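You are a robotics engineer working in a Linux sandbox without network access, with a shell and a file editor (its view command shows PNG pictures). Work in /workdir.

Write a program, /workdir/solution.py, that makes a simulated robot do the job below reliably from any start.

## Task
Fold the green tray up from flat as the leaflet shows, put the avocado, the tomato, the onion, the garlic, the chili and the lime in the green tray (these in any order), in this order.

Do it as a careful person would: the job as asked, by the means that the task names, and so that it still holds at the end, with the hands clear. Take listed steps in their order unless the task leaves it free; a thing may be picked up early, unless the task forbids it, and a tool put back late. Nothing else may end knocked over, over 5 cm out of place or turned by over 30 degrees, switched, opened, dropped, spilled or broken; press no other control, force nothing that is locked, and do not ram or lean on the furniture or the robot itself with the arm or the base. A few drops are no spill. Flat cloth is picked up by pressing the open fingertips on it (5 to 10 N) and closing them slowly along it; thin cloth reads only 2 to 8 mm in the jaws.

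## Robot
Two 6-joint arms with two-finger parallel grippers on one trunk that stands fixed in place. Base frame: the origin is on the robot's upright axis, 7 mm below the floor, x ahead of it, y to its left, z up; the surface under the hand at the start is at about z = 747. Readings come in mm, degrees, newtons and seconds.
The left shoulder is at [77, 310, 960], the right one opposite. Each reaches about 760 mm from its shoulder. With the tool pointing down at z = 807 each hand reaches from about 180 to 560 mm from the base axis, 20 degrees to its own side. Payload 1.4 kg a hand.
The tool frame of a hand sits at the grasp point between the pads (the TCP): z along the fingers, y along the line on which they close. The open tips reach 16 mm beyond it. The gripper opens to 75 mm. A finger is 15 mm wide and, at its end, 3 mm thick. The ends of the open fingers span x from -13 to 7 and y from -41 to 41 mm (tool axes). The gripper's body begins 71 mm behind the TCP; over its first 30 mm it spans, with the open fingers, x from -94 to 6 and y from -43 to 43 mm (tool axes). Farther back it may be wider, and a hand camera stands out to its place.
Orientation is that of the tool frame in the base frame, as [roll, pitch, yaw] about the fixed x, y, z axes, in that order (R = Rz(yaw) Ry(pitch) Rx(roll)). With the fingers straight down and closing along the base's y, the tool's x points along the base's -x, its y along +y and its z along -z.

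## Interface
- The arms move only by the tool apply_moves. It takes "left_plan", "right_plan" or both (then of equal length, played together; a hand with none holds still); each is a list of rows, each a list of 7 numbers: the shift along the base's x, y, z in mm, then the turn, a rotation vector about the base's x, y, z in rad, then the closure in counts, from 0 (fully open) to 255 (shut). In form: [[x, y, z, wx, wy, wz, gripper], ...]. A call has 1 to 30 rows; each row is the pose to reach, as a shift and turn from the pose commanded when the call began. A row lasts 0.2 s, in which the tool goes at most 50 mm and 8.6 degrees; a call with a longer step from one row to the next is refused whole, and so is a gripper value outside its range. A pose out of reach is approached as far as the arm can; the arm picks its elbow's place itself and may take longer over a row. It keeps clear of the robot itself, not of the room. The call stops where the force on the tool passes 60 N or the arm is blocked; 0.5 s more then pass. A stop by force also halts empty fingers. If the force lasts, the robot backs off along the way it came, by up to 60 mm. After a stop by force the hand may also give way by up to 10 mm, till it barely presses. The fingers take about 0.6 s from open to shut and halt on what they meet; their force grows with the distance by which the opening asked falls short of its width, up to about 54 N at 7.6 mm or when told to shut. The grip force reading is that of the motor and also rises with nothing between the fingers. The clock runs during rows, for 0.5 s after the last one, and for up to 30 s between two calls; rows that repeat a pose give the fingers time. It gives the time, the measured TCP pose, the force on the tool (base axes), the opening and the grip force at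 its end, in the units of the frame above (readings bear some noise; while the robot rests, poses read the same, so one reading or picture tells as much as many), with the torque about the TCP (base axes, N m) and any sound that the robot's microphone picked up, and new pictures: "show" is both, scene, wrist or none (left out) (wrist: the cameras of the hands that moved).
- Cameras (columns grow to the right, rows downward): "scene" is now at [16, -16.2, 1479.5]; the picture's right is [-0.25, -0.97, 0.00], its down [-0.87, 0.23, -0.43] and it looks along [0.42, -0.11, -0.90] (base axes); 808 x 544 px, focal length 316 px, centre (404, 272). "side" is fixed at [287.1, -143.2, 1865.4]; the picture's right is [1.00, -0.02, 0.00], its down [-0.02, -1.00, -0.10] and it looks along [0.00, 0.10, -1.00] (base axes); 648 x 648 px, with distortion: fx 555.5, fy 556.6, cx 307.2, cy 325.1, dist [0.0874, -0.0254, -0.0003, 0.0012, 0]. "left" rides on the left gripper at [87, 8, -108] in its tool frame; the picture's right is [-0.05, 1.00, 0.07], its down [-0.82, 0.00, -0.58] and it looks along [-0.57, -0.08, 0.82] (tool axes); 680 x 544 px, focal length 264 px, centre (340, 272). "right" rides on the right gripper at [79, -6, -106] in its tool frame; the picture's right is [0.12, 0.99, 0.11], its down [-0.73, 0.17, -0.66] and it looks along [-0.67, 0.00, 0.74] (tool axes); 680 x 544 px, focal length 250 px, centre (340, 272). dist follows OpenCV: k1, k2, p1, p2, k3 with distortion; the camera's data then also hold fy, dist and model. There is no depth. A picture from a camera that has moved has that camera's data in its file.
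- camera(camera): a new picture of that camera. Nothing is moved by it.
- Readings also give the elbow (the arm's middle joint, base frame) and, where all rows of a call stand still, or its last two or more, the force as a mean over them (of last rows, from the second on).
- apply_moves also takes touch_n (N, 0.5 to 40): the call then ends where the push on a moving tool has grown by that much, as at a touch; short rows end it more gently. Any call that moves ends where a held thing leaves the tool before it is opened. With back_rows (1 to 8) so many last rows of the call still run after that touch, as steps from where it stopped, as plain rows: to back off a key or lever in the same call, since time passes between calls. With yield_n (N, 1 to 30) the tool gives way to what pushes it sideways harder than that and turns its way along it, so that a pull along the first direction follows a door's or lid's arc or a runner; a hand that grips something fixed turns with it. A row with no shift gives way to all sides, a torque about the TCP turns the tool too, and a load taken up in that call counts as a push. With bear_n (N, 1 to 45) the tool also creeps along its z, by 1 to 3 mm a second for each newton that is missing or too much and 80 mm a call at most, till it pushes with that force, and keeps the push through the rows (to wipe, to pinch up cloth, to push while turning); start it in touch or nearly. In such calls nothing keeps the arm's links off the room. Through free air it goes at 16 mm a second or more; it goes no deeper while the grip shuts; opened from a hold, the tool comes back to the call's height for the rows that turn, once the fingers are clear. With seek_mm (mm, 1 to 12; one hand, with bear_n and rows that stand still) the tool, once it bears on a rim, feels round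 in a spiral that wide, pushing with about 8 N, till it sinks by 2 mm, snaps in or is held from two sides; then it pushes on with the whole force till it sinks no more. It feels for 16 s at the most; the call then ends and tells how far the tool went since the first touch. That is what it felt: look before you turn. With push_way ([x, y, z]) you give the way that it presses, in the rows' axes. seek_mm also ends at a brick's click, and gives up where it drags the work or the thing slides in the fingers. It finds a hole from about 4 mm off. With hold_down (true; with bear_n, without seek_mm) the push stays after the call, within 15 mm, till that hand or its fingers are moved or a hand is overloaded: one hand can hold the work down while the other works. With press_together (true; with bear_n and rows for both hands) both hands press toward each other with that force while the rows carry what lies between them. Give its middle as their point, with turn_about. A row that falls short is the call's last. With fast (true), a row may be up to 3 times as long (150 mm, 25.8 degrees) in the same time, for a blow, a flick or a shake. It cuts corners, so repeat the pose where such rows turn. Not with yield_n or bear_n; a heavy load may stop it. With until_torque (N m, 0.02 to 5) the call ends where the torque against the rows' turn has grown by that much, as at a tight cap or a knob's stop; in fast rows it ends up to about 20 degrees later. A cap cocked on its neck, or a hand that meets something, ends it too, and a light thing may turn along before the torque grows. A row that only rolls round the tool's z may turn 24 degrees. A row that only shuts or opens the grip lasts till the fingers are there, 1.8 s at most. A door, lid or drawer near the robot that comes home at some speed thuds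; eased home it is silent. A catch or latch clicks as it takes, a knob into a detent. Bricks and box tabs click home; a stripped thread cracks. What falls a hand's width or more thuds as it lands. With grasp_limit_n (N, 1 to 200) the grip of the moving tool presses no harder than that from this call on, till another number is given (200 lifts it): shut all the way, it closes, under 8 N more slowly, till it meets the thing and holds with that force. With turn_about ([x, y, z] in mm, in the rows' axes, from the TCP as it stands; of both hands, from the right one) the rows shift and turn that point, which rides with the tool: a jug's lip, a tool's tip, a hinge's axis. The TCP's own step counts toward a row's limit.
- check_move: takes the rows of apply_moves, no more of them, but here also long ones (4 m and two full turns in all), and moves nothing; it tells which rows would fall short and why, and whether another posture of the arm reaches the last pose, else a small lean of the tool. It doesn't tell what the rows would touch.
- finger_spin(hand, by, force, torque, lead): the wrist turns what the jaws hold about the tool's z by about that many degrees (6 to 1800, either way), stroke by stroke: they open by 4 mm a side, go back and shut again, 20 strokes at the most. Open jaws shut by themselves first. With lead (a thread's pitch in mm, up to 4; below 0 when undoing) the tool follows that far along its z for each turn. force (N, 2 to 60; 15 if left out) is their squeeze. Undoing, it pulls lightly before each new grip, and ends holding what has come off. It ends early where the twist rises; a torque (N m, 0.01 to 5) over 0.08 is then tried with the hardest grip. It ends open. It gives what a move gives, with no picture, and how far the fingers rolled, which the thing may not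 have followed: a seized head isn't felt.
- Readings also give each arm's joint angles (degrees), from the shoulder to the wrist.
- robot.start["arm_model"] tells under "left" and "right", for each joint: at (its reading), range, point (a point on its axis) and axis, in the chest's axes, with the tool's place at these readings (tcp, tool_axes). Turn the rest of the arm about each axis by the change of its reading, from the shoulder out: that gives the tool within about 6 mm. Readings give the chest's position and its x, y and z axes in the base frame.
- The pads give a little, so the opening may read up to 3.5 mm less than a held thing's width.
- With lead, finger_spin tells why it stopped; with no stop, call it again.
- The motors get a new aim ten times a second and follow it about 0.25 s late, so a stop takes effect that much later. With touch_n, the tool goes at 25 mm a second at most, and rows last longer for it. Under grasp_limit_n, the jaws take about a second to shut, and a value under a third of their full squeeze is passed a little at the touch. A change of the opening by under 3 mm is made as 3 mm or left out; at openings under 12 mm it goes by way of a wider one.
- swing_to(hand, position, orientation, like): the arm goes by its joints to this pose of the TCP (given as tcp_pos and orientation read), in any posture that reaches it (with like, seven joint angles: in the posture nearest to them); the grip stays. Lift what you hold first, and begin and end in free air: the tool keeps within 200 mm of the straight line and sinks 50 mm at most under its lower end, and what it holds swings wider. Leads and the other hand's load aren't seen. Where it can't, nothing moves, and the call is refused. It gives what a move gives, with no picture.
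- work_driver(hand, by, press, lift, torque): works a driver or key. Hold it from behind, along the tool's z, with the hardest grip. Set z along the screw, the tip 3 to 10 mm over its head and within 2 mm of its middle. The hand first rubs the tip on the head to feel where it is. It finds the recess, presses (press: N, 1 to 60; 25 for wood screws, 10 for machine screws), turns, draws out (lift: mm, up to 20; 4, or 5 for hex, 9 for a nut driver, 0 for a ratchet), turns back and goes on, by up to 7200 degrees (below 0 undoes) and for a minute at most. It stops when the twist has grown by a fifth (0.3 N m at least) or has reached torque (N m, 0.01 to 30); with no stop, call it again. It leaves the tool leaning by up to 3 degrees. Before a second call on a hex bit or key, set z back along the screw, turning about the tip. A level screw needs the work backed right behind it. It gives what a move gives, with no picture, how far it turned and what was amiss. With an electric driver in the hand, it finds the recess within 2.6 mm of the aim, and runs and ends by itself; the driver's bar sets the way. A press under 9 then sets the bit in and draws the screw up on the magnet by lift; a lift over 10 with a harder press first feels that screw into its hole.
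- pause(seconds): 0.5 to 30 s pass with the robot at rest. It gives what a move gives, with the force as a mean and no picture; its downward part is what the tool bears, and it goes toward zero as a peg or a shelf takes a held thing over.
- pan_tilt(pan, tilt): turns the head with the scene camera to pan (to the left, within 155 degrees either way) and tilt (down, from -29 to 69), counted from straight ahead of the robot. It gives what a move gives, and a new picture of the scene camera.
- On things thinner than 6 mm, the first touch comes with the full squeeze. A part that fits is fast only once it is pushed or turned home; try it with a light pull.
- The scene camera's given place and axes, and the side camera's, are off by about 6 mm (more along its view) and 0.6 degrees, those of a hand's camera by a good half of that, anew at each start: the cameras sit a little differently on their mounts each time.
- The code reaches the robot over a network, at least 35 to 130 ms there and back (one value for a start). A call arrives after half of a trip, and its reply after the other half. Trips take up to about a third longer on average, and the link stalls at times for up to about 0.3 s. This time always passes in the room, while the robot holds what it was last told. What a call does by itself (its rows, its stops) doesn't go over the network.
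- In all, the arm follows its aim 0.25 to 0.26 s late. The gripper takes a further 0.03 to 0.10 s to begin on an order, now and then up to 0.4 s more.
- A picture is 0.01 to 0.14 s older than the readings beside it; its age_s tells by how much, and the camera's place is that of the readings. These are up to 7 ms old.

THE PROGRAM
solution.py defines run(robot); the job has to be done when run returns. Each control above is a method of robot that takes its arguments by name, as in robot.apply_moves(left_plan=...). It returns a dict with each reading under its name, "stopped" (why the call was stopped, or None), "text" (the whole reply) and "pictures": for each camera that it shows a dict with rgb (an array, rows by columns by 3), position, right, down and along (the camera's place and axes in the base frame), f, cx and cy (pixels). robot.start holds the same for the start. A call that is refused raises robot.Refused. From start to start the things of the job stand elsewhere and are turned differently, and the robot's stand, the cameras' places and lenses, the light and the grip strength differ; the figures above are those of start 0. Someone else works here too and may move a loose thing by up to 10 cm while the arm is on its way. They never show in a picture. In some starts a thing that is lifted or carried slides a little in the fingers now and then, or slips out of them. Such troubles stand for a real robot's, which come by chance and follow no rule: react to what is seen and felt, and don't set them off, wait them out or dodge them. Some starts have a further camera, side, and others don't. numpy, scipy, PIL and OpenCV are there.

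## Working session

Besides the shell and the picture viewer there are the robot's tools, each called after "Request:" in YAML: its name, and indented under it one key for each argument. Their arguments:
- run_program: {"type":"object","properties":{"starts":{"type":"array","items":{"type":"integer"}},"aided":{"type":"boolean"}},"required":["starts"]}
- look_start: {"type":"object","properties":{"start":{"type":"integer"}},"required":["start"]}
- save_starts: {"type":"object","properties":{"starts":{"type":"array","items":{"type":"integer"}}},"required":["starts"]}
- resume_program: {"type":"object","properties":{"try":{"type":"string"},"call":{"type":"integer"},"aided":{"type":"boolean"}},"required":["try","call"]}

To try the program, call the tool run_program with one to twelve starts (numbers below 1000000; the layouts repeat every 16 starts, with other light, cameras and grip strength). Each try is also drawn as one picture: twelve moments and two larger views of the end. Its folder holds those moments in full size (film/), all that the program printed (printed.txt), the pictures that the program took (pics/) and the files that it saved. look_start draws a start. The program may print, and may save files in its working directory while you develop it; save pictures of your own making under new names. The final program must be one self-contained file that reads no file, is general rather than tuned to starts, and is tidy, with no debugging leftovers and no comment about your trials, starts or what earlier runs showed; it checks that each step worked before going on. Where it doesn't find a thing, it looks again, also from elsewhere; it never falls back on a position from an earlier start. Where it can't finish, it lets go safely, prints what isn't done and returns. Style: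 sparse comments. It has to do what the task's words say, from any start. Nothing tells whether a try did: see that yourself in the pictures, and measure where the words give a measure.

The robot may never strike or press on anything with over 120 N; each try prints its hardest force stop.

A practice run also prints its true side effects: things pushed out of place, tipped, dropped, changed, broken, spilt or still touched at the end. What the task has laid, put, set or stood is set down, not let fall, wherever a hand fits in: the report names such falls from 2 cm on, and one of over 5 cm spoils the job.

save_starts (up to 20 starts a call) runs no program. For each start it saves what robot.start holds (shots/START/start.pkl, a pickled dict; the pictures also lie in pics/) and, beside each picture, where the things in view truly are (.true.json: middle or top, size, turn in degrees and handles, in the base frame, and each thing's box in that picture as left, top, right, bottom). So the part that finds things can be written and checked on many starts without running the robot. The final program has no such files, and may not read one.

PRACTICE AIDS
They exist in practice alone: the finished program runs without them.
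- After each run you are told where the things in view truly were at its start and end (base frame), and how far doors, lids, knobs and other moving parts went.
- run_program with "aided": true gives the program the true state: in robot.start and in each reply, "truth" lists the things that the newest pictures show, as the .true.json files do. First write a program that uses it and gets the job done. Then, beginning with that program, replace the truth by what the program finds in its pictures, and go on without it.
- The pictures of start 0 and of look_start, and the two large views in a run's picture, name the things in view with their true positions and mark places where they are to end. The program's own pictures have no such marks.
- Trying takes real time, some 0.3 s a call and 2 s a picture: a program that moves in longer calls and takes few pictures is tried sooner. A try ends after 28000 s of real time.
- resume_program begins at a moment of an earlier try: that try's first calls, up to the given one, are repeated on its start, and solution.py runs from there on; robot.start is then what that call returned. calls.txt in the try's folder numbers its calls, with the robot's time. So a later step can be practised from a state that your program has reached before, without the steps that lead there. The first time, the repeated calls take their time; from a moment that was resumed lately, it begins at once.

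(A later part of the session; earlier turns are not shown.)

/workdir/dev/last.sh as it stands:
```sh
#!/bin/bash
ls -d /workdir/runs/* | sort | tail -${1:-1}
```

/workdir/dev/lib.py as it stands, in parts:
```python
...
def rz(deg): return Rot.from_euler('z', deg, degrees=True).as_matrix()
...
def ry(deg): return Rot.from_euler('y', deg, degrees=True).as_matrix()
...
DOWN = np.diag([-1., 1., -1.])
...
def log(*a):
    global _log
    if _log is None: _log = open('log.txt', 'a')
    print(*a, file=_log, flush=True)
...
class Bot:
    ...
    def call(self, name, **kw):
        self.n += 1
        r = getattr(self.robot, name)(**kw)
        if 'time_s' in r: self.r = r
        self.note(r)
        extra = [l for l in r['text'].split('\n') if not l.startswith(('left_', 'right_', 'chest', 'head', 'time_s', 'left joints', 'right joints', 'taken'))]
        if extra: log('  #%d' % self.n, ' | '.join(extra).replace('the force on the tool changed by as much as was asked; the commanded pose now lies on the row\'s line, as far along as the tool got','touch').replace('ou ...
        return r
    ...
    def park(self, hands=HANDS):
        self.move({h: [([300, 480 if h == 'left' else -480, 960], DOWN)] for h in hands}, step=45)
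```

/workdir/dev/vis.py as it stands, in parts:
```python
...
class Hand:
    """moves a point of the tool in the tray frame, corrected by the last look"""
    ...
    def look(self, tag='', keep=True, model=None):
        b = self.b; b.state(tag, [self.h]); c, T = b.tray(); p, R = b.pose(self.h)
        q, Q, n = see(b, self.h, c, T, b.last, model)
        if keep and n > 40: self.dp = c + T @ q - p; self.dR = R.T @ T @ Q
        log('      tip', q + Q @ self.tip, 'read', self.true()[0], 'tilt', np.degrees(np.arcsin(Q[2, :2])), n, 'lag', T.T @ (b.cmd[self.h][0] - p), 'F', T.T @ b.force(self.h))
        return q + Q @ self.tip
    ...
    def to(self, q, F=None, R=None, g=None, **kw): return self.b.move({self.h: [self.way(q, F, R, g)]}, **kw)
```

```bash
cd /workdir; ls; ls dev runs; cat dev/lib.py; cat dev/vis.py; cat dev/mk.sh
```

```text
dev
pics
runs
shots
solution.py
start0
view
dev:
cam.py
dry.py
e1.py
e10.py
e11.py
e12.py
e2.py
e3.py
e4.py
e5.py
e6.py
e7.py
e8.py
e9.py
last.sh
lib.py
mk.sh
off.py
sheet.py
stiff.py
vis.py

runs:
002_start0
003_start0
004_start0
005_start15
006_start15
007_start15
008_start15
009_start0
010_start0
011_start0
012_start0
013_start0
014_start0
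015_start0
016_start0
017_start0
018_start0
019_start0
020_start0
import numpy as np, cv2, pickle, time
from scipy.spatial.transform import Rotation as Rot
np.set_printoptions(precision=1, suppress=True, linewidth=200)
HANDS = ('left', 'right')
def unit(v):
    v = np.asarray(v, float); return v / np.linalg.norm(v)
def rz(deg): return Rot.from_euler('z', deg, degrees=True).as_matrix()
def rx(deg): return Rot.from_euler('x', deg, degrees=True).as_matrix()
def ry(deg): return Rot.from_euler('y', deg, degrees=True).as_matrix()
def rot(axis, deg): return Rot.from_rotvec(unit(axis) * np.radians(deg)).as_matrix()
DOWN = np.diag([-1., 1., -1.])
def frame(z, x=None, y=None):
    z = unit(z)
    if x is not None:
        x = unit(np.asarray(x, float) - z * np.dot(x, z)); y = np.cross(z, x)
    else:
        y = unit(np.asarray(y, float) - z * np.dot(y, z)); x = np.cross(y, z)
    return np.column_stack([x, y, z])
LIM = np.array([[-148, 173], [-88, 118], [2, 175], [-88, 88], [2, 178], [-118, 118]], float)
def ik(hand, p, R):
    s = 1 if hand == 'left' else -1
    w = np.asarray(p, float) - 166.3 * R[:, 2] - 44.5 * R[:, 0] - [60, 300 * s, 960]
    a = np.arctan2(w[1], w[0])
    u = np.array([np.cos(a), np.sin(a), 0]); n = np.array([-u[1], u[0], 0])
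    z = R[:, 2]
    pit = np.arctan2(z @ u, z[2])
    if pit < 0: pit += 2 * np.pi
    r = w @ u - 74 * np.sin(pit) - 20; h = w[2] - 74 * np.cos(pit)
    d = np.hypot(r, h); L1, L2 = 264., 252.3
    c = (d * d - L1 * L1 - L2 * L2) / (2 * L1 * L2)
    if abs(c) > 1: return None
    e = np.arccos(c)
    q2 = np.arctan2(r, h) - np.arctan2(L2 * np.sin(e), L1 + L2 * np.cos(e))
    q4 = np.degrees(e) + 13.76; q2 = np.degrees(q2)
    q5 = np.degrees(pit) - q2 - q4
    q6 = 90 + s * np.degrees(np.arcsin(z @ n))
    a6 = -np.cos(pit) * u + np.array([0, 0, np.sin(pit)])
    q7 = s * np.degrees(np.arctan2(-R[:, 1] @ a6, -R[:, 0] @ a6))
    return np.array([-s * np.degrees(a), q2, q4, q5, q6, q7])
def fk(hand, q):
    s = 1 if hand == 'left' else -1
    a = -s * np.radians(q[0]); u = np.array([np.cos(a), np.sin(a), 0]); n = np.array([-u[1], u[0], 0]); up = np.array([0, 0, 1.])
    way = lambda d: u * np.sin(np.radians(d)) + up * np.cos(np.radians(d))
    p1 = np.array([60, 300. * s, 960]); p2 = p1 + 20 * u; p3 = p2 + 264 * way(q[1]); p4 = p3 + 252.3 * way(q[1] + q[2] - 13.76)
    pit = q[1] + q[2] + q[3]; w = p4 + 74 * way(pit); a6 = way(pit - 90)
    z = way(pit) * np.sin(np.radians(q[4])) - s * n * np.cos(np.radians(q[4]))
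    R = frame(z, x=-a6) @ rz(-s * q[5])
    return w + 166.3 * z + 44.5 * R[:, 0], R, np.array([p1, p2, p3, p4, w, w]), np.array([-s * up, n, n, n, s * a6, -s * z])
def jac(hand, q, point=None):
    p, R, P, A = fk(hand, q)
    return np.vstack([np.cross(A, (p if point is None else point) - P).T / 1000, A.T])
KJ = np.array([250, 250, 250, 14, 14, 10.])
def loaded(hand, p, R, point, F):
    q = ik(hand, p, R)
    return fk(hand, q + np.degrees(jac(hand, q, point)[:3].T @ F / KJ))[:2]
def margin(hand, p, R):
    q = ik(hand, p, R)
    if q is None: return -99.
    m = np.minimum(q - LIM[:, 0], LIM[:, 1] - q); m[2] = min(m[2], q[2] - 14)
    return float(m.min())
_log = None
def log(*a):
    global _log
    if _log is None: _log = open('log.txt', 'a')
    print(*a, file=_log, flush=True)
SHORT = {'front wall': 'F', 'back wall': 'B', 'left front ear': 'lf', 'left back ear': 'lb', 'right front ear': 'rf', 'right back ear': 'rb',
         'left outer wall': 'Lo', 'left wall top': 'Lt', 'left inner wall': 'Li', 'right outer wall': 'Ro', 'right wall top': 'Rt', 'right inner wall': 'Ri'}
class Bot:
    def __init__(self, robot):
        self.robot = robot; self.r = robot.start; self.n = 0
        self.cmd = {h: self.pose(h) for h in HANDS}
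        self.grip = {h: float(np.clip(255 * (1 - self.r[h + '_grip_width'] / 75), 0, 255)) for h in HANDS}
        self.truth = {}; self.note(robot.start)
    def note(self, r):
        self.seen = {t['name'].replace('green tray ', ''): t for t in r.get('truth', [])}
        self.truth.update(self.seen)
    def call(self, name, **kw):
        self.n += 1
        r = getattr(self.robot, name)(**kw)
        if 'time_s' in r: self.r = r
        self.note(r)
        extra = [l for l in r['text'].split('\n') if not l.startswith(('left_', 'right_', 'chest', 'head', 'time_s', 'left joints', 'right joints', 'taken'))]
        if extra: log('  #%d' % self.n, ' | '.join(extra).replace('the force on the tool changed by as much as was asked; the commanded pose now lies on the row\'s line, as far along as the tool got','touch').replace('out of reach, approached as far as the arm can','OOR')[:200])
        return r
    def pose(self, h):
        return np.array(self.r[h + '_tcp_pos'], float), Rot.from_euler('xyz', self.r[h + '_orientation'], degrees=True).as_matrix()
    def force(self, h): return np.array(self.r.get(h + '_mean force', self.r[h + '_wrist_force']))
    def swing(self, h, p, R):
        q = ik(h, p, R); kw = {}
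        if q is not None: kw['like'] = [q[0], q[1], 0., *q[2:]]
        self.call('swing_to', hand=h, position=[float(v) for v in p], orientation=Rot.from_matrix(R).as_euler('xyz', degrees=True).tolist(), **kw)
        self.cmd[h] = (np.array(p, float), R)
    def interp(self, h, way, step, turn=8.):
        p, R = self.cmd[h]; g = self.grip[h]; out = []
        for w in way:
            p1 = p if w[0] is None else np.asarray(w[0], float); R1 = R if len(w) < 2 or w[1] is None else w[1]
            if len(w) > 2 and w[2] is not None: g = w[2]
            st = w[3] if len(w) > 3 else step
            rv = Rot.from_matrix(R1 @ R.T).as_rotvec()
            n = max(1, int(np.ceil(max(np.linalg.norm(p1 - p) / st, np.degrees(np.linalg.norm(rv)) / turn))))
            out += [(p + (p1 - p) * k / n, Rot.from_rotvec(rv * k / n).as_matrix() @ R, g) for k in range(1, n + 1)]
            p, R = p1, R1
        return out
    def move(self, ways, step=30., turn=8., **kw):
        P = {h: self.interp(h, w, step, turn) for h, w in ways.items()}
        n = max(len(v) for v in P.values())
        for h in P:
            P[h] += [P[h][-1]] * (n - len(P[h]))
            m = min(margin(h, p, R) for p, R, g in P[h])
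            if m < 0: log('  !! margin', h, m)
        for i in range(0, n, 30):
            plans = {}
            for h in P:
                p0, R0 = self.cmd[h]
                plans[h + '_plan'] = [[*map(float, p - p0), *map(float, Rot.from_matrix(R @ R0.T).as_rotvec()), float(g)] for p, R, g in P[h][i:i + 30]]
            r = self.call('apply_moves', **plans, **kw)
            for h in P:
                seg = P[h][i:i + 30]
                if r['stopped']:
                    pts = [self.cmd[h]] + [s[:2] for s in seg]; pm = self.pose(h)[0]; best = None
                    for (a, Ra), (b, Rb) in zip(pts, pts[1:]):
                        t = np.clip((pm - a) @ (b - a) / max((b - a) @ (b - a), 1e-9), 0, 1); c = a + t * (b - a)
                        if best is None or np.linalg.norm(c - pm) < best[0]: best = (np.linalg.norm(c - pm), c, Rb if t > .5 else Ra)
                    self.cmd[h] = best[1:]
                elif h + ' hand out of reach' in r['text']: self.cmd[h] = self.pose(h)
                else: self.cmd[h] = seg[-1][:2]
                self.grip[h] = seg[-1][2]
            if r['stopped']: break
        return r
    def go(self, h, p=None, R=None, g=None, **kw): return self.move({h: [(p, R, g)]}, **kw)
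    def rel(self, h, d, **kw): return self.go(h, self.cmd[h][0] + d, **kw)
    def pic(self, cam, name=None):
        r = self.call('camera', camera=cam); p = self.last = r['pictures'][cam]
        if name: pickle.dump((p, {k: v for k, v in self.r.items() if k != 'pictures'}, self.seen), open(name + '.pkl', 'wb'))
        return p
    def tray(self):
        t = self.truth['green tray']; yaw = (t['yaw'] + 180) % 180 - 90
        return np.array([*t['centre'][:2], t['foot_top_z'][0]], float), rz(yaw)
    def state(self, tag, cams=('side',)):
        seen = {}
        for c in cams: self.pic(c); seen.update(self.seen)
        t = self.truth['green tray']
        log('#%d %s:' % (self.n, tag), ' '.join('%s=%.0f' % (v, seen[k]['now']) for k, v in SHORT.items() if k in seen and abs(seen[k]['now']) > .4), '| tray', t['centre'], t['yaw'], t['tilt'])
    def show(self, h, tag=''):
        p, R = self.pose(h)
        with open('stiff.pk', 'ab') as f: pickle.dump((h, self.cmd[h], (p, R), self.force(h), self.r[h + '_moment'], self.r[h + '_joint angles']), f)
        log('   #%d %s %s at' % (self.n, tag, h), p, 'cmd-meas', self.cmd[h][0] - p, 'rot', np.degrees(Rot.from_matrix(self.cmd[h][1] @ R.T).as_rotvec()), 'F', self.force(h), 'w', self.r[h + '_grip_width'])
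    def park(self, hands=HANDS):
        self.move({h: [([300, 480 if h == 'left' else -480, 960], DOWN)] for h in hands}, step=45)
def project(pic, P, pose=None):
    c, R = pose or cam_pose(pic)
    d = (np.asarray(P, float) - c) @ R
    z = np.maximum(d[..., 2], 1e-3); x = d[..., 0] / z; y = d[..., 1] / z
    if 'dist' in pic:
        k1, k2, p1, p2, k3 = pic['dist']; r = x * x + y * y; k = 1 + r * (k1 + r * (k2 + r * k3))
        x, y = x * k + 2 * p1 * x * y + p2 * (r + 2 * x * x), y * k + p1 * (r + 2 * y * y) + 2 * p2 * x * y
    return np.stack([pic['f'] * x + pic['cx'] - .5, pic.get('fy', pic['f']) * y + pic['cy'] - .5], -1)
def cam_pose(pic): return np.array(pic['position'], float), Rot.from_matrix(np.column_stack([pic['right'], pic['down'], pic['along']])).as_matrix()
QUAD = [[(140, 0), (140, 130)], [(138.5, 131), (136.5, 160), (133.5, 188), (122.5, 210)], [(120, 211), (94, 211)], [(91, 206), (91, 188)],
        [(84.5, 188), (81.5, 243.5), (64, 243.5)], [(27, 243.5), (0, 243.5)],
        [(29, 123.5), (29, 129.5), (64, 129.5), (64, 123.5), (29, 123.5)]]
def outline(step=3.):
    P, N, K = [], [], []; k = 0
    for line in QUAD:
        for a, b in zip(line, line[1:]):
            a, b = np.array(a, float), np.array(b, float); L = np.linalg.norm(b - a); d = (b - a) / L; n = max(1, int(round(L / step)) - 1)
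            for t in (np.arange(n) + 1) / (n + 1):
                for s in ((1, 1), (1, -1), (-1, 1), (-1, -1)):
                    P.append([*((a + t * (b - a)) * s), 3.]); N.append([d[1] * s[0], -d[0] * s[1], 0]); K.append(k)
            k += 1
    return np.array(P), np.array(N), np.array(K)
def sample(im, uv):
    uv = np.asarray(uv, np.float32)
    return cv2.remap(im, uv.reshape(len(uv), -1, 2), None, cv2.INTER_LINEAR, borderMode=cv2.BORDER_REPLICATE).reshape(uv.shape[:-1] + im.shape[2:])
def greenness(pic, pose):
    rgb = cv2.GaussianBlur(pic['rgb'].astype(np.float32), (0, 0), .7)
    h, w = rgb.shape[:2]
    G = np.array([[x, y, 3.] for x in np.arange(-120, 121, 15) for y in np.arange(-200, 201, 15)])
    uv = project(pic, G, pose); uv = uv[(uv > 0).all(1) & (uv < [w, h]).all(1)]
    ratio = np.log((rgb[..., 1] + 4) / (rgb[..., 0] + 4))
    lead = np.percentile(sample(ratio, uv), 70)
    f = rgb[..., 1] - np.exp(lead - .42) * rgb[..., 0]
    return np.maximum(f / np.percentile(sample(f, uv), 70), -.15)
def track(pic, pose, model=None, reach=(40, 25, 14, 8, 5, 3, 3), sig=(15., 5.)):
    """pose: the camera in the tray frame"""
    P, N, K = model or outline()
    f = greenness(pic, pose); h, w = f.shape
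    c0, R0 = pose; x = np.zeros(6)
    def at(x): return c0 + x[:3], Rot.from_rotvec(np.radians(x[3:])).as_matrix() @ R0
    prior = np.diag([sig[0] ** -2] * 3 + [sig[1] ** -2] * 3)
    for r in reach:
        cur = at(x); uv = project(pic, P, cur)
        t = project(pic, P + .5 * np.cross([0, 0, 1.], N), cur) - uv
        n = np.stack([t[:, 1], -t[:, 0]], 1); n /= np.linalg.norm(n, axis=1, keepdims=True) + 1e-9
        n *= np.sign(np.sum(n * (project(pic, P + .5 * N, cur) - uv), 1))[:, None]
        s = np.arange(-r - 2, r + 2.1, .5)
        prof = sample(f, uv[:, None] + s[None, :, None] * n[:, None])
        drop = prof[:, :-8] - prof[:, 8:]; s = s[4:-4]
        score = drop * (prof[:, 8:] < .45) * (1 - .5 * (s / r) ** 2)
        k = score.argmax(1); i = np.arange(len(P))
        g = np.stack([np.maximum(prof[i, k + j] - prof[i, k + j + 1], 0) for j in range(8)], 1) ** 2
        hit = uv + (s[k] + g @ (np.arange(8) * .5 - 1.75) / (g.sum(1) + 1e-9))[:, None] * n
        ok = (score[i, k] > .3) & ((P - cur[0]) @ cur[1][:, 2] > 20) & (hit > 4).all(1) & (hit < [w - 5, h - 5]).all(1) & (uv > 0).all(1) & (uv < [w, h]).all(1)
        if ok.sum() < 12: return None
        res = lambda x: np.sum((project(pic, P[ok], at(x)) - hit[ok]) * n[ok], 1)
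        for it in range(5):
            e = res(x); J = np.stack([(res(x + d) - e) / .01 for d in np.eye(6) * .01], 1)
            sc = max(.5, r * (.5, .3, .2, .15, .15)[it]); W = 1 / (1 + (e / sc) ** 2) ** 2 / (3 * sc) ** 2
            H = J.T @ (J * W[:, None]) + prior
            x = x - np.linalg.solve(H, J.T @ (W * e) + prior @ x)
    e = res(x)
    return dict(pose=at(x), x=x, H=H, e=e, ok=ok, hit=hit, n=n, good=int((abs(e) < 1).sum()), rms=float(np.median(abs(e))))
def see(b, h, c, T, pic=None, model=None):
    """true tool pose in the tray frame"""
    pic = pic or b.pic(h); cc, Rc = cam_pose(pic); p, R = b.pose(h)
    r = track(pic, (T.T @ (cc - c), T.T @ Rc), model)
    if r is None: return T.T @ (p - c), T.T @ R, 0
    c1, R1 = r['pose']
    return c1 + R1 @ Rc.T @ (p - cc), R1 @ Rc.T @ R, r['good']
class Hand:
    """moves a point of the tool in the tray frame, corrected by the last look"""
    def __init__(self, b, h):
        self.b, self.h = b, h; self.dp = np.zeros(3); self.dR = np.eye(3); self.tip = np.array([.5, 0, 16]); self.R = DOWN
    def true(self):
        p, R = self.b.pose(self.h); c, T = self.b.tray(); Q = T.T @ R @ self.dR
        return T.T @ (p + self.dp - c) + Q @ self.tip, Q
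    def look(self, tag='', keep=True, model=None):
        b = self.b; b.state(tag, [self.h]); c, T = b.tray(); p, R = b.pose(self.h)
        q, Q, n = see(b, self.h, c, T, b.last, model)
        if keep and n > 40: self.dp = c + T @ q - p; self.dR = R.T @ T @ Q
        log('      tip', q + Q @ self.tip, 'read', self.true()[0], 'tilt', np.degrees(np.arcsin(Q[2, :2])), n, 'lag', T.T @ (b.cmd[self.h][0] - p), 'F', T.T @ b.force(self.h))
        return q + Q @ self.tip
    def way(self, q, F=None, R=None, g=None, step=None):
        if R is not None: self.R = R
        c, T = self.b.tray(); P = c + T @ np.array(q, float) - self.dp; p = P - T @ self.R @ self.tip; R = T @ self.R @ self.dR.T
        if F is not None: p, R = loaded(self.h, p, R, P, T @ np.array(F, float))
        return (p, R, g) if step is None else (p, R, g, step)
    def to(self, q, F=None, R=None, g=None, **kw): return self.b.move({self.h: [self.way(q, F, R, g)]}, **kw)
#!/bin/bash
cat /workdir/dev/lib.py /workdir/dev/vis.py "$@" > /workdir/solution.py
```

```bash
cd /workdir; cat dev/e12.py; echo ------; cat dev/e8.py; echo -----; cat dev/dry.py; echo ----; cat dev/off.py; cat dev/sheet.py
```

```text
def run(robot):
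    b=Bot(robot); b.call('pan_tilt',pan=0,tilt=62); b.park()
    H=Hand(b,'right'); y=-75; R0=rz(90)@DOWN
    H.tip=np.array([0.5,39.5,16]); xi=66
    H.to([xi,y,60],R=ry(-2.3)@R0); H.look(); H.to([xi,y,10]); H.look(); H.to([xi,y,8]); H.to([xi,y,0],step=3); s=H.look('down')
    H.to(s,(0,0,-30),R=ry(0)@R0,step=3); H.look('press',False)
    H.to(s,(0,0,-30),g=255,grasp_limit_n=18); H.look('squeeze',False); log(b.r['right_grip_width'],b.r['right_gripper_force'])
    for a in (8,14,22,30,38):
        H.tip=np.array([0.5,b.r['right_grip_width']/2+2,16])
        H.to(s,(0,0,-30),R=ry(-a)@R0,step=5,turn=2); H.look('roll %d'%a,False); log(b.r['right_grip_width'],b.r['right_gripper_force'])
        if b.truth['back wall']['now']<1 and a>10: return
    H.to(s,(0,0,-10),R=ry(-20)@R0,step=5,turn=3)
    H.to(s,g=0); H.look('open',False)
------
def run(robot):
    b=Bot(robot); b.call('pan_tilt',pan=0,tilt=62); b.park()
    L,H=Hand(b,'left'),Hand(b,'right')
    L.to([0,30,60],R=rx(-25)@rz(-90)@DOWN); L.look(); L.to([0,30,10]); L.look(); L.to([0,30,-10],step=4); L.look(keep=False)
    H.tip=np.array([0.5,-37.5,16])
    for t,N,st in [(4,3,10),(4,6,10),(10,4,10),(4,4,2)]:
        log('trial',t,N,st)
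        H.to([0,-252,40],R=rx(t)@DOWN); H.look(); H.to([0,-250,6]); H.look(); H.to([0,-250,-2],step=3); s=H.look('down')
        H.to([0,-243.5,s[2]-.5],(0,N,0),step=4); H.look('push',keep=False)
        H.to([0,-242,14],(0,N,1),step=st); H.look('lift',keep=False)
        if max(b.truth['right '+k]['now'] for k in ('inner wall','outer wall','wall top'))>2: break
-----
"""Dry run of solution.py against an ideal robot: catches typos and reach problems before a real try."""
import sys,pickle,json,glob,os,runpy,numpy as np
from scipy.spatial.transform import Rotation as Rot
st=int(sys.argv[1]); s=pickle.load(open(f'/workdir/shots/{st}/start.pkl','rb'))
d={}
for f in glob.glob(f'/workdir/shots/{st}/pics/*.true.json'):
    for t in json.load(open(f))['things']: d[t['name']]=t
for n in ['front wall','back wall']+[a+b for a in('left ','right ') for b in('front ear','back ear','outer wall','wall top','inner wall')]: d.setdefault('green tray '+n,{'name':'green tray '+n,'now':0.})
s['truth']=list(d.values())
class R:
    class Refused(Exception): pass
    start=s
    def __init__(s_): s_.r=dict(s,text='')
    def __getattr__(s_,n):
        def f(**k):
            r=s_.r=dict(s_.r)
            if n=='swing_to': r[k['hand']+'_tcp_pos']=k['position']; r[k['hand']+'_orientation']=k['orientation']
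            if n=='apply_moves':
                for h in('left','right'):
                    if h+'_plan' in k:
                        w=k[h+'_plan'][-1]; r[h+'_tcp_pos']=list(np.add(r[h+'_tcp_pos'],w[:3]))
                        r[h+'_orientation']=list((Rot.from_rotvec(w[3:6])*Rot.from_euler('xyz',r[h+'_orientation'],degrees=True)).as_euler('xyz',degrees=True))
            return r
        return f
os.makedirs('/tmp/dry',exist_ok=True); os.chdir('/tmp/dry'); open('log.txt','w').close()
runpy.run_path('/workdir/solution.py')['run'](R())
print('dry ok;',[l.strip() for l in open('log.txt') if '!!' in l])
----
from lib import *
import json,glob,os,sys
exec(open('/workdir/dev/vis.py').read())
def load(f):
    p={k:np.array(v) if isinstance(v,list) else v for k,v in json.load(open(f[:-4]+'.json')).items()}; p['rgb']=cv2.imread(f)[:,:,::-1].copy(); return p
def truth(i):
    d={}
    for f in glob.glob(f'/workdir/shots/{i}/pics/*.true.json'):
        for t in json.load(open(f))['things']: d[t['name']]=t
    return d
def trayof(t): return np.array([*t['centre'][:2],t['foot_top_z'][0]],float), rz((t['yaw']+180)%180-90)
def draw(pic,r,name=None):
    im=pic['rgb'][:,:,::-1].copy(); P=outline()[0]
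    for (u,v),o in zip(project(pic,P,r['pose']),r['ok']):
        if abs(u)+abs(v)<3000: cv2.circle(im,(int(round(u)),int(round(v))),0,(0,0,255) if o else (255,0,0),-1)
    if name: cv2.imwrite(name,im)
    return im
import sys,cv2,numpy as np,os
# sheet.py out cols width [x0,y0,x1,y1] files...
out,cols,w=sys.argv[1],int(sys.argv[2]),int(sys.argv[3]); fs=sys.argv[4:]; crop=None; ims=[]
for f in fs:
    if f=='-': crop=None; continue
    if not f.endswith('.png'): crop=list(map(int,f.split(','))); continue
    im=cv2.imread(f)
    if crop: im=im[crop[1]:crop[3],crop[0]:crop[2]]
    im=cv2.resize(im,(w,int(w*im.shape[0]/im.shape[1])),interpolation=cv2.INTER_CUBIC if w>im.shape[1] else cv2.INTER_AREA)
    im=(255*(im/255.)**0.75).astype(np.uint8)
    cv2.putText(im,os.path.basename(f)[:-4],(4,14),0,.45,(0,255,255),1); ims.append(im)
h=max(i.shape[0] for i in ims)
ims=[np.vstack([i,np.zeros((h-i.shape[0],w,3),np.uint8)]) for i in ims]
while len(ims)%cols: ims.append(np.zeros_like(ims[0]))
cv2.imwrite('/workdir/view/'+out+'.png',np.vstack([np.hstack(ims[i:i+cols]) for i in range(0,len(ims),cols)]))
```

View /workdir/start0/pics/000_scene.png

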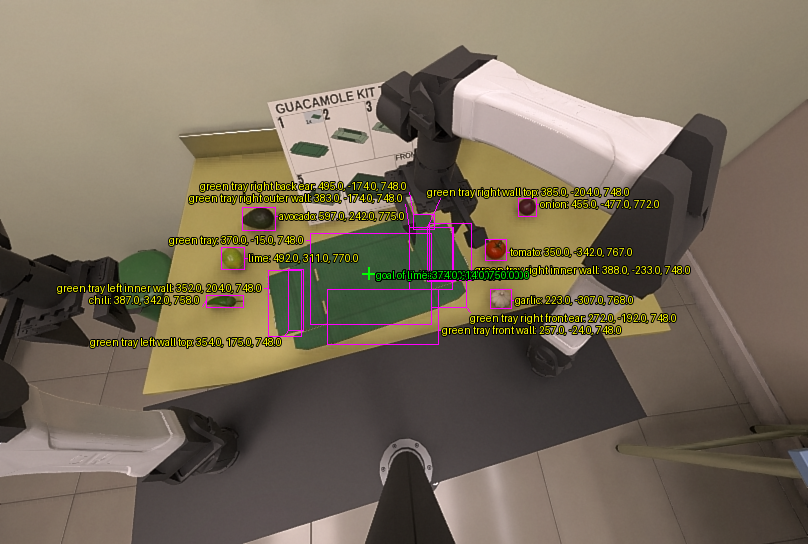

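```bash
cd /workdir; cat > dev/e13.py <<'EOF'
def run(robot):
    b=Bot(robot); b.call('pan_tilt',pan=0,tilt=62); b.park()
    H=Hand(b,'right'); y=-75; R0=rz(90)@DOWN
    H.tip=np.array([0.5,0,16]); xm=109
    H.to([xm,y,60],R=ry(2.3)@R0); H.look(); H.to([xm,y,10]); H.look(); H.to([xm,y,8]); H.to([xm,y,-1],step=3); s=H.look('down')
    H.to(s,(0,0,-30),step=3); H.look('press',False)
    H.tip=np.array([0.5,20,16]); s=s+[-20,0,.8]
    H.to(s,(0,0,-42),step=3); H.look('press2',False)
    H.to(s,(0,0,-42),g=255,grasp_limit_n=22); H.look('squeeze',False); log(b.r['right_grip_width'],b.r['right_gripper_force'])
    w=b.r['right_grip_width']
    if w<40: return
    H.tip=np.array([0.5,w/2+2,16]); s=s+[20-w/2-2,0,.5]
    for a in (3,8,14,22,30,38,46):
        H.tip=np.array([0.5,b.r['right_grip_width']/2+2,16])
        H.to(s,(0,0,-38),R=ry(-a)@R0,step=5,turn=2); H.look('roll %d'%a,False); log(b.r['right_grip_width'],b.r['right_gripper_force'])
        if b.r['right_grip_width']<30: return
    H.to(s,(0,0,-20),R=ry(-30)@R0,step=5,turn=3)
    H.to(s,g=0); H.look('open',False)
EOF
dev/mk.sh dev/e13.py; python3 dev/dry.py 0
```

```text
dry ok; []
```

Request:
run_program:
  starts: [0]
  aided: true

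```text
start 0: the program ran to its end; ended at 33 s after 27 calls; force stops 0; side effects: kit tray is still touched; picture: runs/021_start0/film.png
truly, at the start (base frame, mm): green tray middle [370.0, -15.0, 748.0], turned -85.0 degrees; avocado middle [597.0, 242.0, 775.0], turned 74.0 degrees; green tray inside top [374.0, -14.0, 750.0], turned -85.0 degrees; tomato middle [350.0, -342.0, 767.0], turned -90.0 degrees; onion middle [455.0, -477.0, 772.0], turned -125.0 degrees; garlic middle [223.0, -307.0, 768.0], turned -151.0 degrees; chili middle [387.0, 342.0, 758.0], turned -102.0 degrees; lime middle [492.0, 311.0, 770.0], turned 25.0 degrees; green tray right front ear middle [272.0, -192.0, 748.0], turned to 0.0 degrees (shut 90.0, open 0.0); green tray right outer wall middle [383.0, -174.0, 748.0], turned to 0.0 degrees (shut 90.0, open 0.0); green tray right wall top middle [385.0, -204.0, 748.0], turned to 0.0 degrees (shut 90.0, open 0.0); green tray front wall middle [257.0, -24.0, 748.0], turned to 0.0 degrees (shut 90.0, open 0.0); green tray right inner wall middle [388.0, -233.0, 748.0], turned to 0.0 degrees (shut 90.0, open 0.0); green tray left inner wall middle [352.0, 204.0, 748.0], turned to 0.0 degrees (shut 90.0, open 0.0); green tray right back ear middle [495.0, -174.0, 748.0], turned to 0.0 degrees (shut 90.0, open 0.0); green tray left wall top middle [354.0, 175.0, 748.0], turned to 0.0 degrees (shut 90.0, open 0.0)
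truly, at the end (base frame, mm): green tray middle [368.0, -15.0, 748.0], turned -85.0 degrees; avocado middle [597.0, 242.0, 775.0], turned 74.0 degrees; green tray inside top [372.0, -14.0, 750.0], turned -85.0 degrees; tomato middle [350.0, -342.0, 767.0], turned -90.0 degrees; onion middle [455.0, -477.0, 772.0], turned -125.0 degrees; garlic middle [223.0, -307.0, 768.0], turned -151.0 degrees; chili middle [387.0, 342.0, 758.0], turned -102.0 degrees; lime middle [492.0, 311.0, 770.0], turned 25.0 degrees; green tray back wall middle [480.0, -6.0, 755.0], turned to 13.4 degrees (shut 90.0, open 0.0); green tray right back ear middle [492.0, -174.0, 754.0], turned to 0.0 degrees (shut 90.0, open 0.0); green tray right outer wall middle [381.0, -174.0, 748.0], turned to 0.1 degrees (shut 90.0, open 0.0); green tray right wall top middle [383.0, -204.0, 748.0], turned to -0.0 degrees (shut 90.0, open 0.0); green tray right inner wall middle [386.0, -233.0, 749.0], turned to -0.0 degrees (shut 90.0, open 0.0); green tray front wall middle [255.0, -24.0, 748.0], turned to 0.0 degrees (shut 90.0, open 0.0); green tray right front ear middle [270.0, -192.0, 748.0], turned to 0.0 degrees (shut 90.0, open 0.0); leaflet middle [654.0, -95.0, 880.0], turned -89.0 degrees
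truly, parts that move: green tray right front ear turns from 90 (shut) to 0 (open) degrees: 0 at the start, 0 to 0 on the way, 0 at the end; green tray right outer wall turns from 90 (shut) to 0 (open) degrees: 0 at the start, 0 to 0.1 on the way, 0.1 at the end; green tray right wall top turns from 90 (shut) to 0 (open) degrees: 0 at the start, 0 to 0 on the way, -0 at the end; green tray front wall turns from 90 (shut) to 0 (open) degrees: 0 at the start, 0 to 0 on the way, 0 at the end; green tray right inner wall turns from 90 (shut) to 0 (open) degrees: 0 at the start, 0 to 0 on the way, -0 at the end; green tray left inner wall turns from 90 (shut) to 0 (open) degrees: 0 at the start, 0 to 0 on the way, 0 at the end; green tray right back ear turns from 90 (shut) to 0 (open) degrees: 0 at the start, 0 to 0 on the way, 0 at the end; green tray left wall top turns from 90 (shut) to 0 (open) degrees: 0 at the start, 0 to 0 on the way, 0 at the end
```

```bash
cd /workdir; cat $(dev/last.sh)/log.txt
```

```text
#4 :  | tray [370.0, -15.0, 748.0] -85.0 0
      tip [113.3 -71.   60.9] read [113.3 -71.   60.9] tilt [-1.4  0.2] 234 lag [ 1.1  0.3 -0.1] F [-5.1 -2.3 -0.2]
#6 :  | tray [370.0, -15.0, 748.0] -85.0 0
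      tip [107.6 -75.2   9.8] read [107.6 -75.2   9.8] tilt [-0.1  1.9] 165 lag [ 0.7 -0.3  0.2] F [-6.  -2.   0.5]
#9 down:  | tray [370.0, -15.0, 748.0] -85.0 0
      tip [110.1 -75.7  -0. ] read [110.1 -75.7  -0. ] tilt [-0.   3.2] 172 lag [-0.3  0.3 -3.8] F [-0.8  0.4  4.9]
#11 press:  | tray [370.0, -15.0, 748.0] -85.0 0
      tip [111.2 -74.5  -5. ] read [104.  -75.8 -10.2] tilt [-0.2  3.8] 167 lag [  1.9  12.7 -25.3] F [ 3.5  1.3 32.7]
#13 press2:  | tray [370.0, -15.0, 748.0] -85.0 0
      tip [ 91.  -74.6  -3.6] read [ 84.2 -76.5 -10.7] tilt [-0.2  3.7] 168 lag [ 14.6  20.7 -36.3] F [ 4.9  2.7 46.6]
#15 squeeze:  | tray [370.0, -15.0, 748.0] -85.0 0
      tip [ 86.9 -75.5   1.6] read [ 81.3 -77.  -10.6] tilt [-0.   2.9] 179 lag [ 17.4  21.1 -36.2] F [-2.1 -0.3 45. ]
67.8 20.0
#17 roll 3: B=7 | tray [370.0, -15.0, 748.0] -85.0 0
      tip [ 69.5 -75.3   2.2] read [ 65.6 -77.6  -9.8] tilt [-0.1 -2.6] 177 lag [ 12.1  18.  -27.9] F [ 0.5  1.7 40.2]
67.5 19.1
#19 roll 8: B=13 | tray [370.0, -15.0, 748.0] -85.0 0
      tip [ 68.  -75.4   2.2] read [ 65.1 -77.7 -10.9] tilt [-0.2 -7.6] 181 lag [ -1.8  14.2 -26.1] F [ 1.  1. 39.]
67.0 20.8
#21 roll 14: B=22 | tray [370.0, -15.0, 748.0] -85.0 0
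      tip [ 66.5 -75.2  -0.1] read [ 64.5 -78.5 -12.2] tilt [ -0.5 -13.8] 173 lag [-17.7  10.1 -26. ] F [ 1.2  0.6 37.2]
66.2 20.3
#23 roll 22: B=32 | tray [370.0, -15.0, 748.0] -85.0 0
      tip [ 65.2 -74.1  -3.8] read [ 63.9 -78.9 -14.2] tilt [ -0.7 -20.9] 160 lag [-37.4   3.6 -28.1] F [ 0.2  1.  35. ]
65.0 17.9
#25 roll 30: B=13 | tray [368.0, -15.0, 748.0] -85.0 0
      tip [ 61.7 -73.7  -7.8] read [ 59.1 -78.4 -20.2] tilt [ -2.  -27.5] 107 lag [-48.3  -3.4 -28.7] F [ 0.5 -0.3 27.1]
38.0 0.0
#27 roll 38: B=13 | tray [368.0, -15.0, 748.0] -85.0 0
      tip [ 56.5 -72.7 -14. ] read [ 56.  -76.2 -23.9] tilt [ -3.3 -33.5] 104 lag [-63.8 -13.5 -34.8] F [ 8.2  0.7 18.1]
0.0 41.3
```

```bash
cd /workdir; cat > dev/e14.py <<'EOF'
def run(robot):
    b=Bot(robot); b.call('pan_tilt',pan=0,tilt=62); b.park()
    H=Hand(b,'right'); y=-60; R0=rz(90)@DOWN
    W=lambda: b.r['right_grip_width']
    def lk(t): H.look(t,False); log('      w',W(),b.r['right_gripper_force'],'M',b.r['right_moment'])
    H.tip=np.array([0.5,0,16]); xm=108
    H.to([xm,y,60],R=ry(2.3)@R0); H.look(); H.to([xm,y,10]); H.look(); H.to([xm,y,8]); H.to([xm,y,-1],step=3); s=H.look('down')
    H.tip=np.array([0.5,20,16]); s=s+[-20,0,.8]
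    H.to(s,(0,0,-40),step=5)
    H.to(s,(0,0,-40),g=255,grasp_limit_n=26); lk('squeeze')
    if W()<40: return
    s=s+[20-W()/2-2,0,.5]
    for a in (20,35,35,25):
        H.tip=np.array([0.5,W()/2+2,16])
        H.to(s,(0,0,-36),R=ry(-a)@R0,step=8,turn=4); lk('roll %d'%a)
        if W()<10: break
        H.tip=np.array([0.5,39.5,16])
        H.to(s,(0,0,-20),R=ry(-a+10)@R0,step=8,turn=4)
        H.to(s,(0,0,-20),g=0)
        H.to(s,(0,0,-30),R=ry(0)@R0,step=8,turn=4); lk('back')
        H.tip=np.array([0.5,33,16])
        H.to(s,(0,0,-36)); H.to(s,(0,0,-36),g=255); lk('squeeze')
    H.to(s,(0,0,-10),R=ry(0)@R0,step=5,turn=3)
    H.to(s+[0,0,5],g=150); lk('open')
EOF
dev/mk.sh dev/e14.py; python3 dev/dry.py 0
```

```text
dry ok; []
```

Request:
run_program:
  starts: [0]
  aided: true

```text
start 0: the program ran to its end; ended at 79 s after 51 calls; force stops 0; side effects: kit tray back is still touched; picture: runs/022_start0/film.png
truly, at the start (base frame, mm): green tray middle [370.0, -15.0, 748.0], turned -85.0 degrees; avocado middle [597.0, 242.0, 775.0], turned 74.0 degrees; green tray inside top [374.0, -14.0, 750.0], turned -85.0 degrees; tomato middle [350.0, -342.0, 767.0], turned -90.0 degrees; onion middle [455.0, -477.0, 772.0], turned -125.0 degrees; garlic middle [223.0, -307.0, 768.0], turned -151.0 degrees; chili middle [387.0, 342.0, 758.0], turned -102.0 degrees; lime middle [492.0, 311.0, 770.0], turned 25.0 degrees; green tray right front ear middle [272.0, -192.0, 748.0], turned to 0.0 degrees (shut 90.0, open 0.0); green tray right outer wall middle [383.0, -174.0, 748.0], turned to 0.0 degrees (shut 90.0, open 0.0); green tray right wall top middle [385.0, -204.0, 748.0], turned to 0.0 degrees (shut 90.0, open 0.0);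 green tray front wall middle [257.0, -24.0, 748.0], turned to 0.0 degrees (shut 90.0, open 0.0); green tray right inner wall middle [388.0, -233.0, 748.0], turned to 0.0 degrees (shut 90.0, open 0.0); green tray left inner wall middle [352.0, 204.0, 748.0], turned to 0.0 degrees (shut 90.0, open 0.0); green tray right back ear middle [495.0, -174.0, 748.0], turned to 0.0 degrees (shut 90.0, open 0.0); green tray left wall top middle [354.0, 175.0, 748.0], turned to 0.0 degrees (shut 90.0, open 0.0)
truly, at the end (base frame, mm): green tray middle [365.0, -16.0, 748.0], turned -84.0 degrees; avocado middle [597.0, 242.0, 775.0], turned 74.0 degrees; green tray inside top [369.0, -16.0, 750.0], turned -84.0 degrees; tomato middle [350.0, -342.0, 767.0], turned -90.0 degrees; onion middle [455.0, -477.0, 772.0], turned -125.0 degrees; garlic middle [223.0, -307.0, 768.0], turned -151.0 degrees; chili middle [387.0, 342.0, 758.0], turned -102.0 degrees; lime middle [492.0, 311.0, 770.0], turned 25.0 degrees; green tray back wall middle [474.0, -5.0, 762.0], turned to 30.9 degrees (shut 90.0, open 0.0); green tray right back ear middle [490.0, -173.0, 761.0], turned to 0.0 degrees (shut 90.0, open 0.0); green tray right outer wall middle [381.0, -175.0, 748.0], turned to 0.1 degrees (shut 90.0, open 0.0); leaflet middle [654.0, -95.0, 880.0], turned -89.0 degrees; green tray right wall top middle [384.0, -205.0, 749.0], turned to -0.0 degrees (shut 90.0, open 0.0); green tray right inner wall middle [387.0, -234.0, 749.0], turned to -0.0 degrees (shut 90.0, open 0.0); green tray left back ear middle [456.0, 163.0, 761.0], turned to 0.1 degrees (shut 90.0, open 0.0); green tray front wall middle [253.0, -27.0, 748.0], turned to 0.0 degrees (shut 90.0, open 0.0)
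truly, parts that move: green tray right front ear turns from 90 (shut) to 0 (open) degrees: 0 at the start, 0 to 0 on the way, 0 at the end; green tray right outer wall turns from 90 (shut) to 0 (open) degrees: 0 at the start, 0 to 0.2 on the way, 0.1 at the end; green tray right wall top turns from 90 (shut) to 0 (open) degrees: 0 at the start, 0 to 0 on the way, -0 at the end; green tray front wall turns from 90 (shut) to 0 (open) degrees: 0 at the start, 0 to 0 on the way, 0 at the end; green tray right inner wall turns from 90 (shut) to 0 (open) degrees: 0 at the start, 0 to 0 on the way, -0 at the end; green tray left inner wall turns from 90 (shut) to 0 (open) degrees: 0 at the start, 0 to 0 on the way, 0 at the end; green tray right back ear turns from 90 (shut) to 0 (open) degrees: 0 at the start, 0 to 0.1 on the way, 0 at the end; green tray left wall top turns from 90 (shut) to 0 (open) degrees: 0 at the start, 0 to 0 on the way, 0 at the end
```

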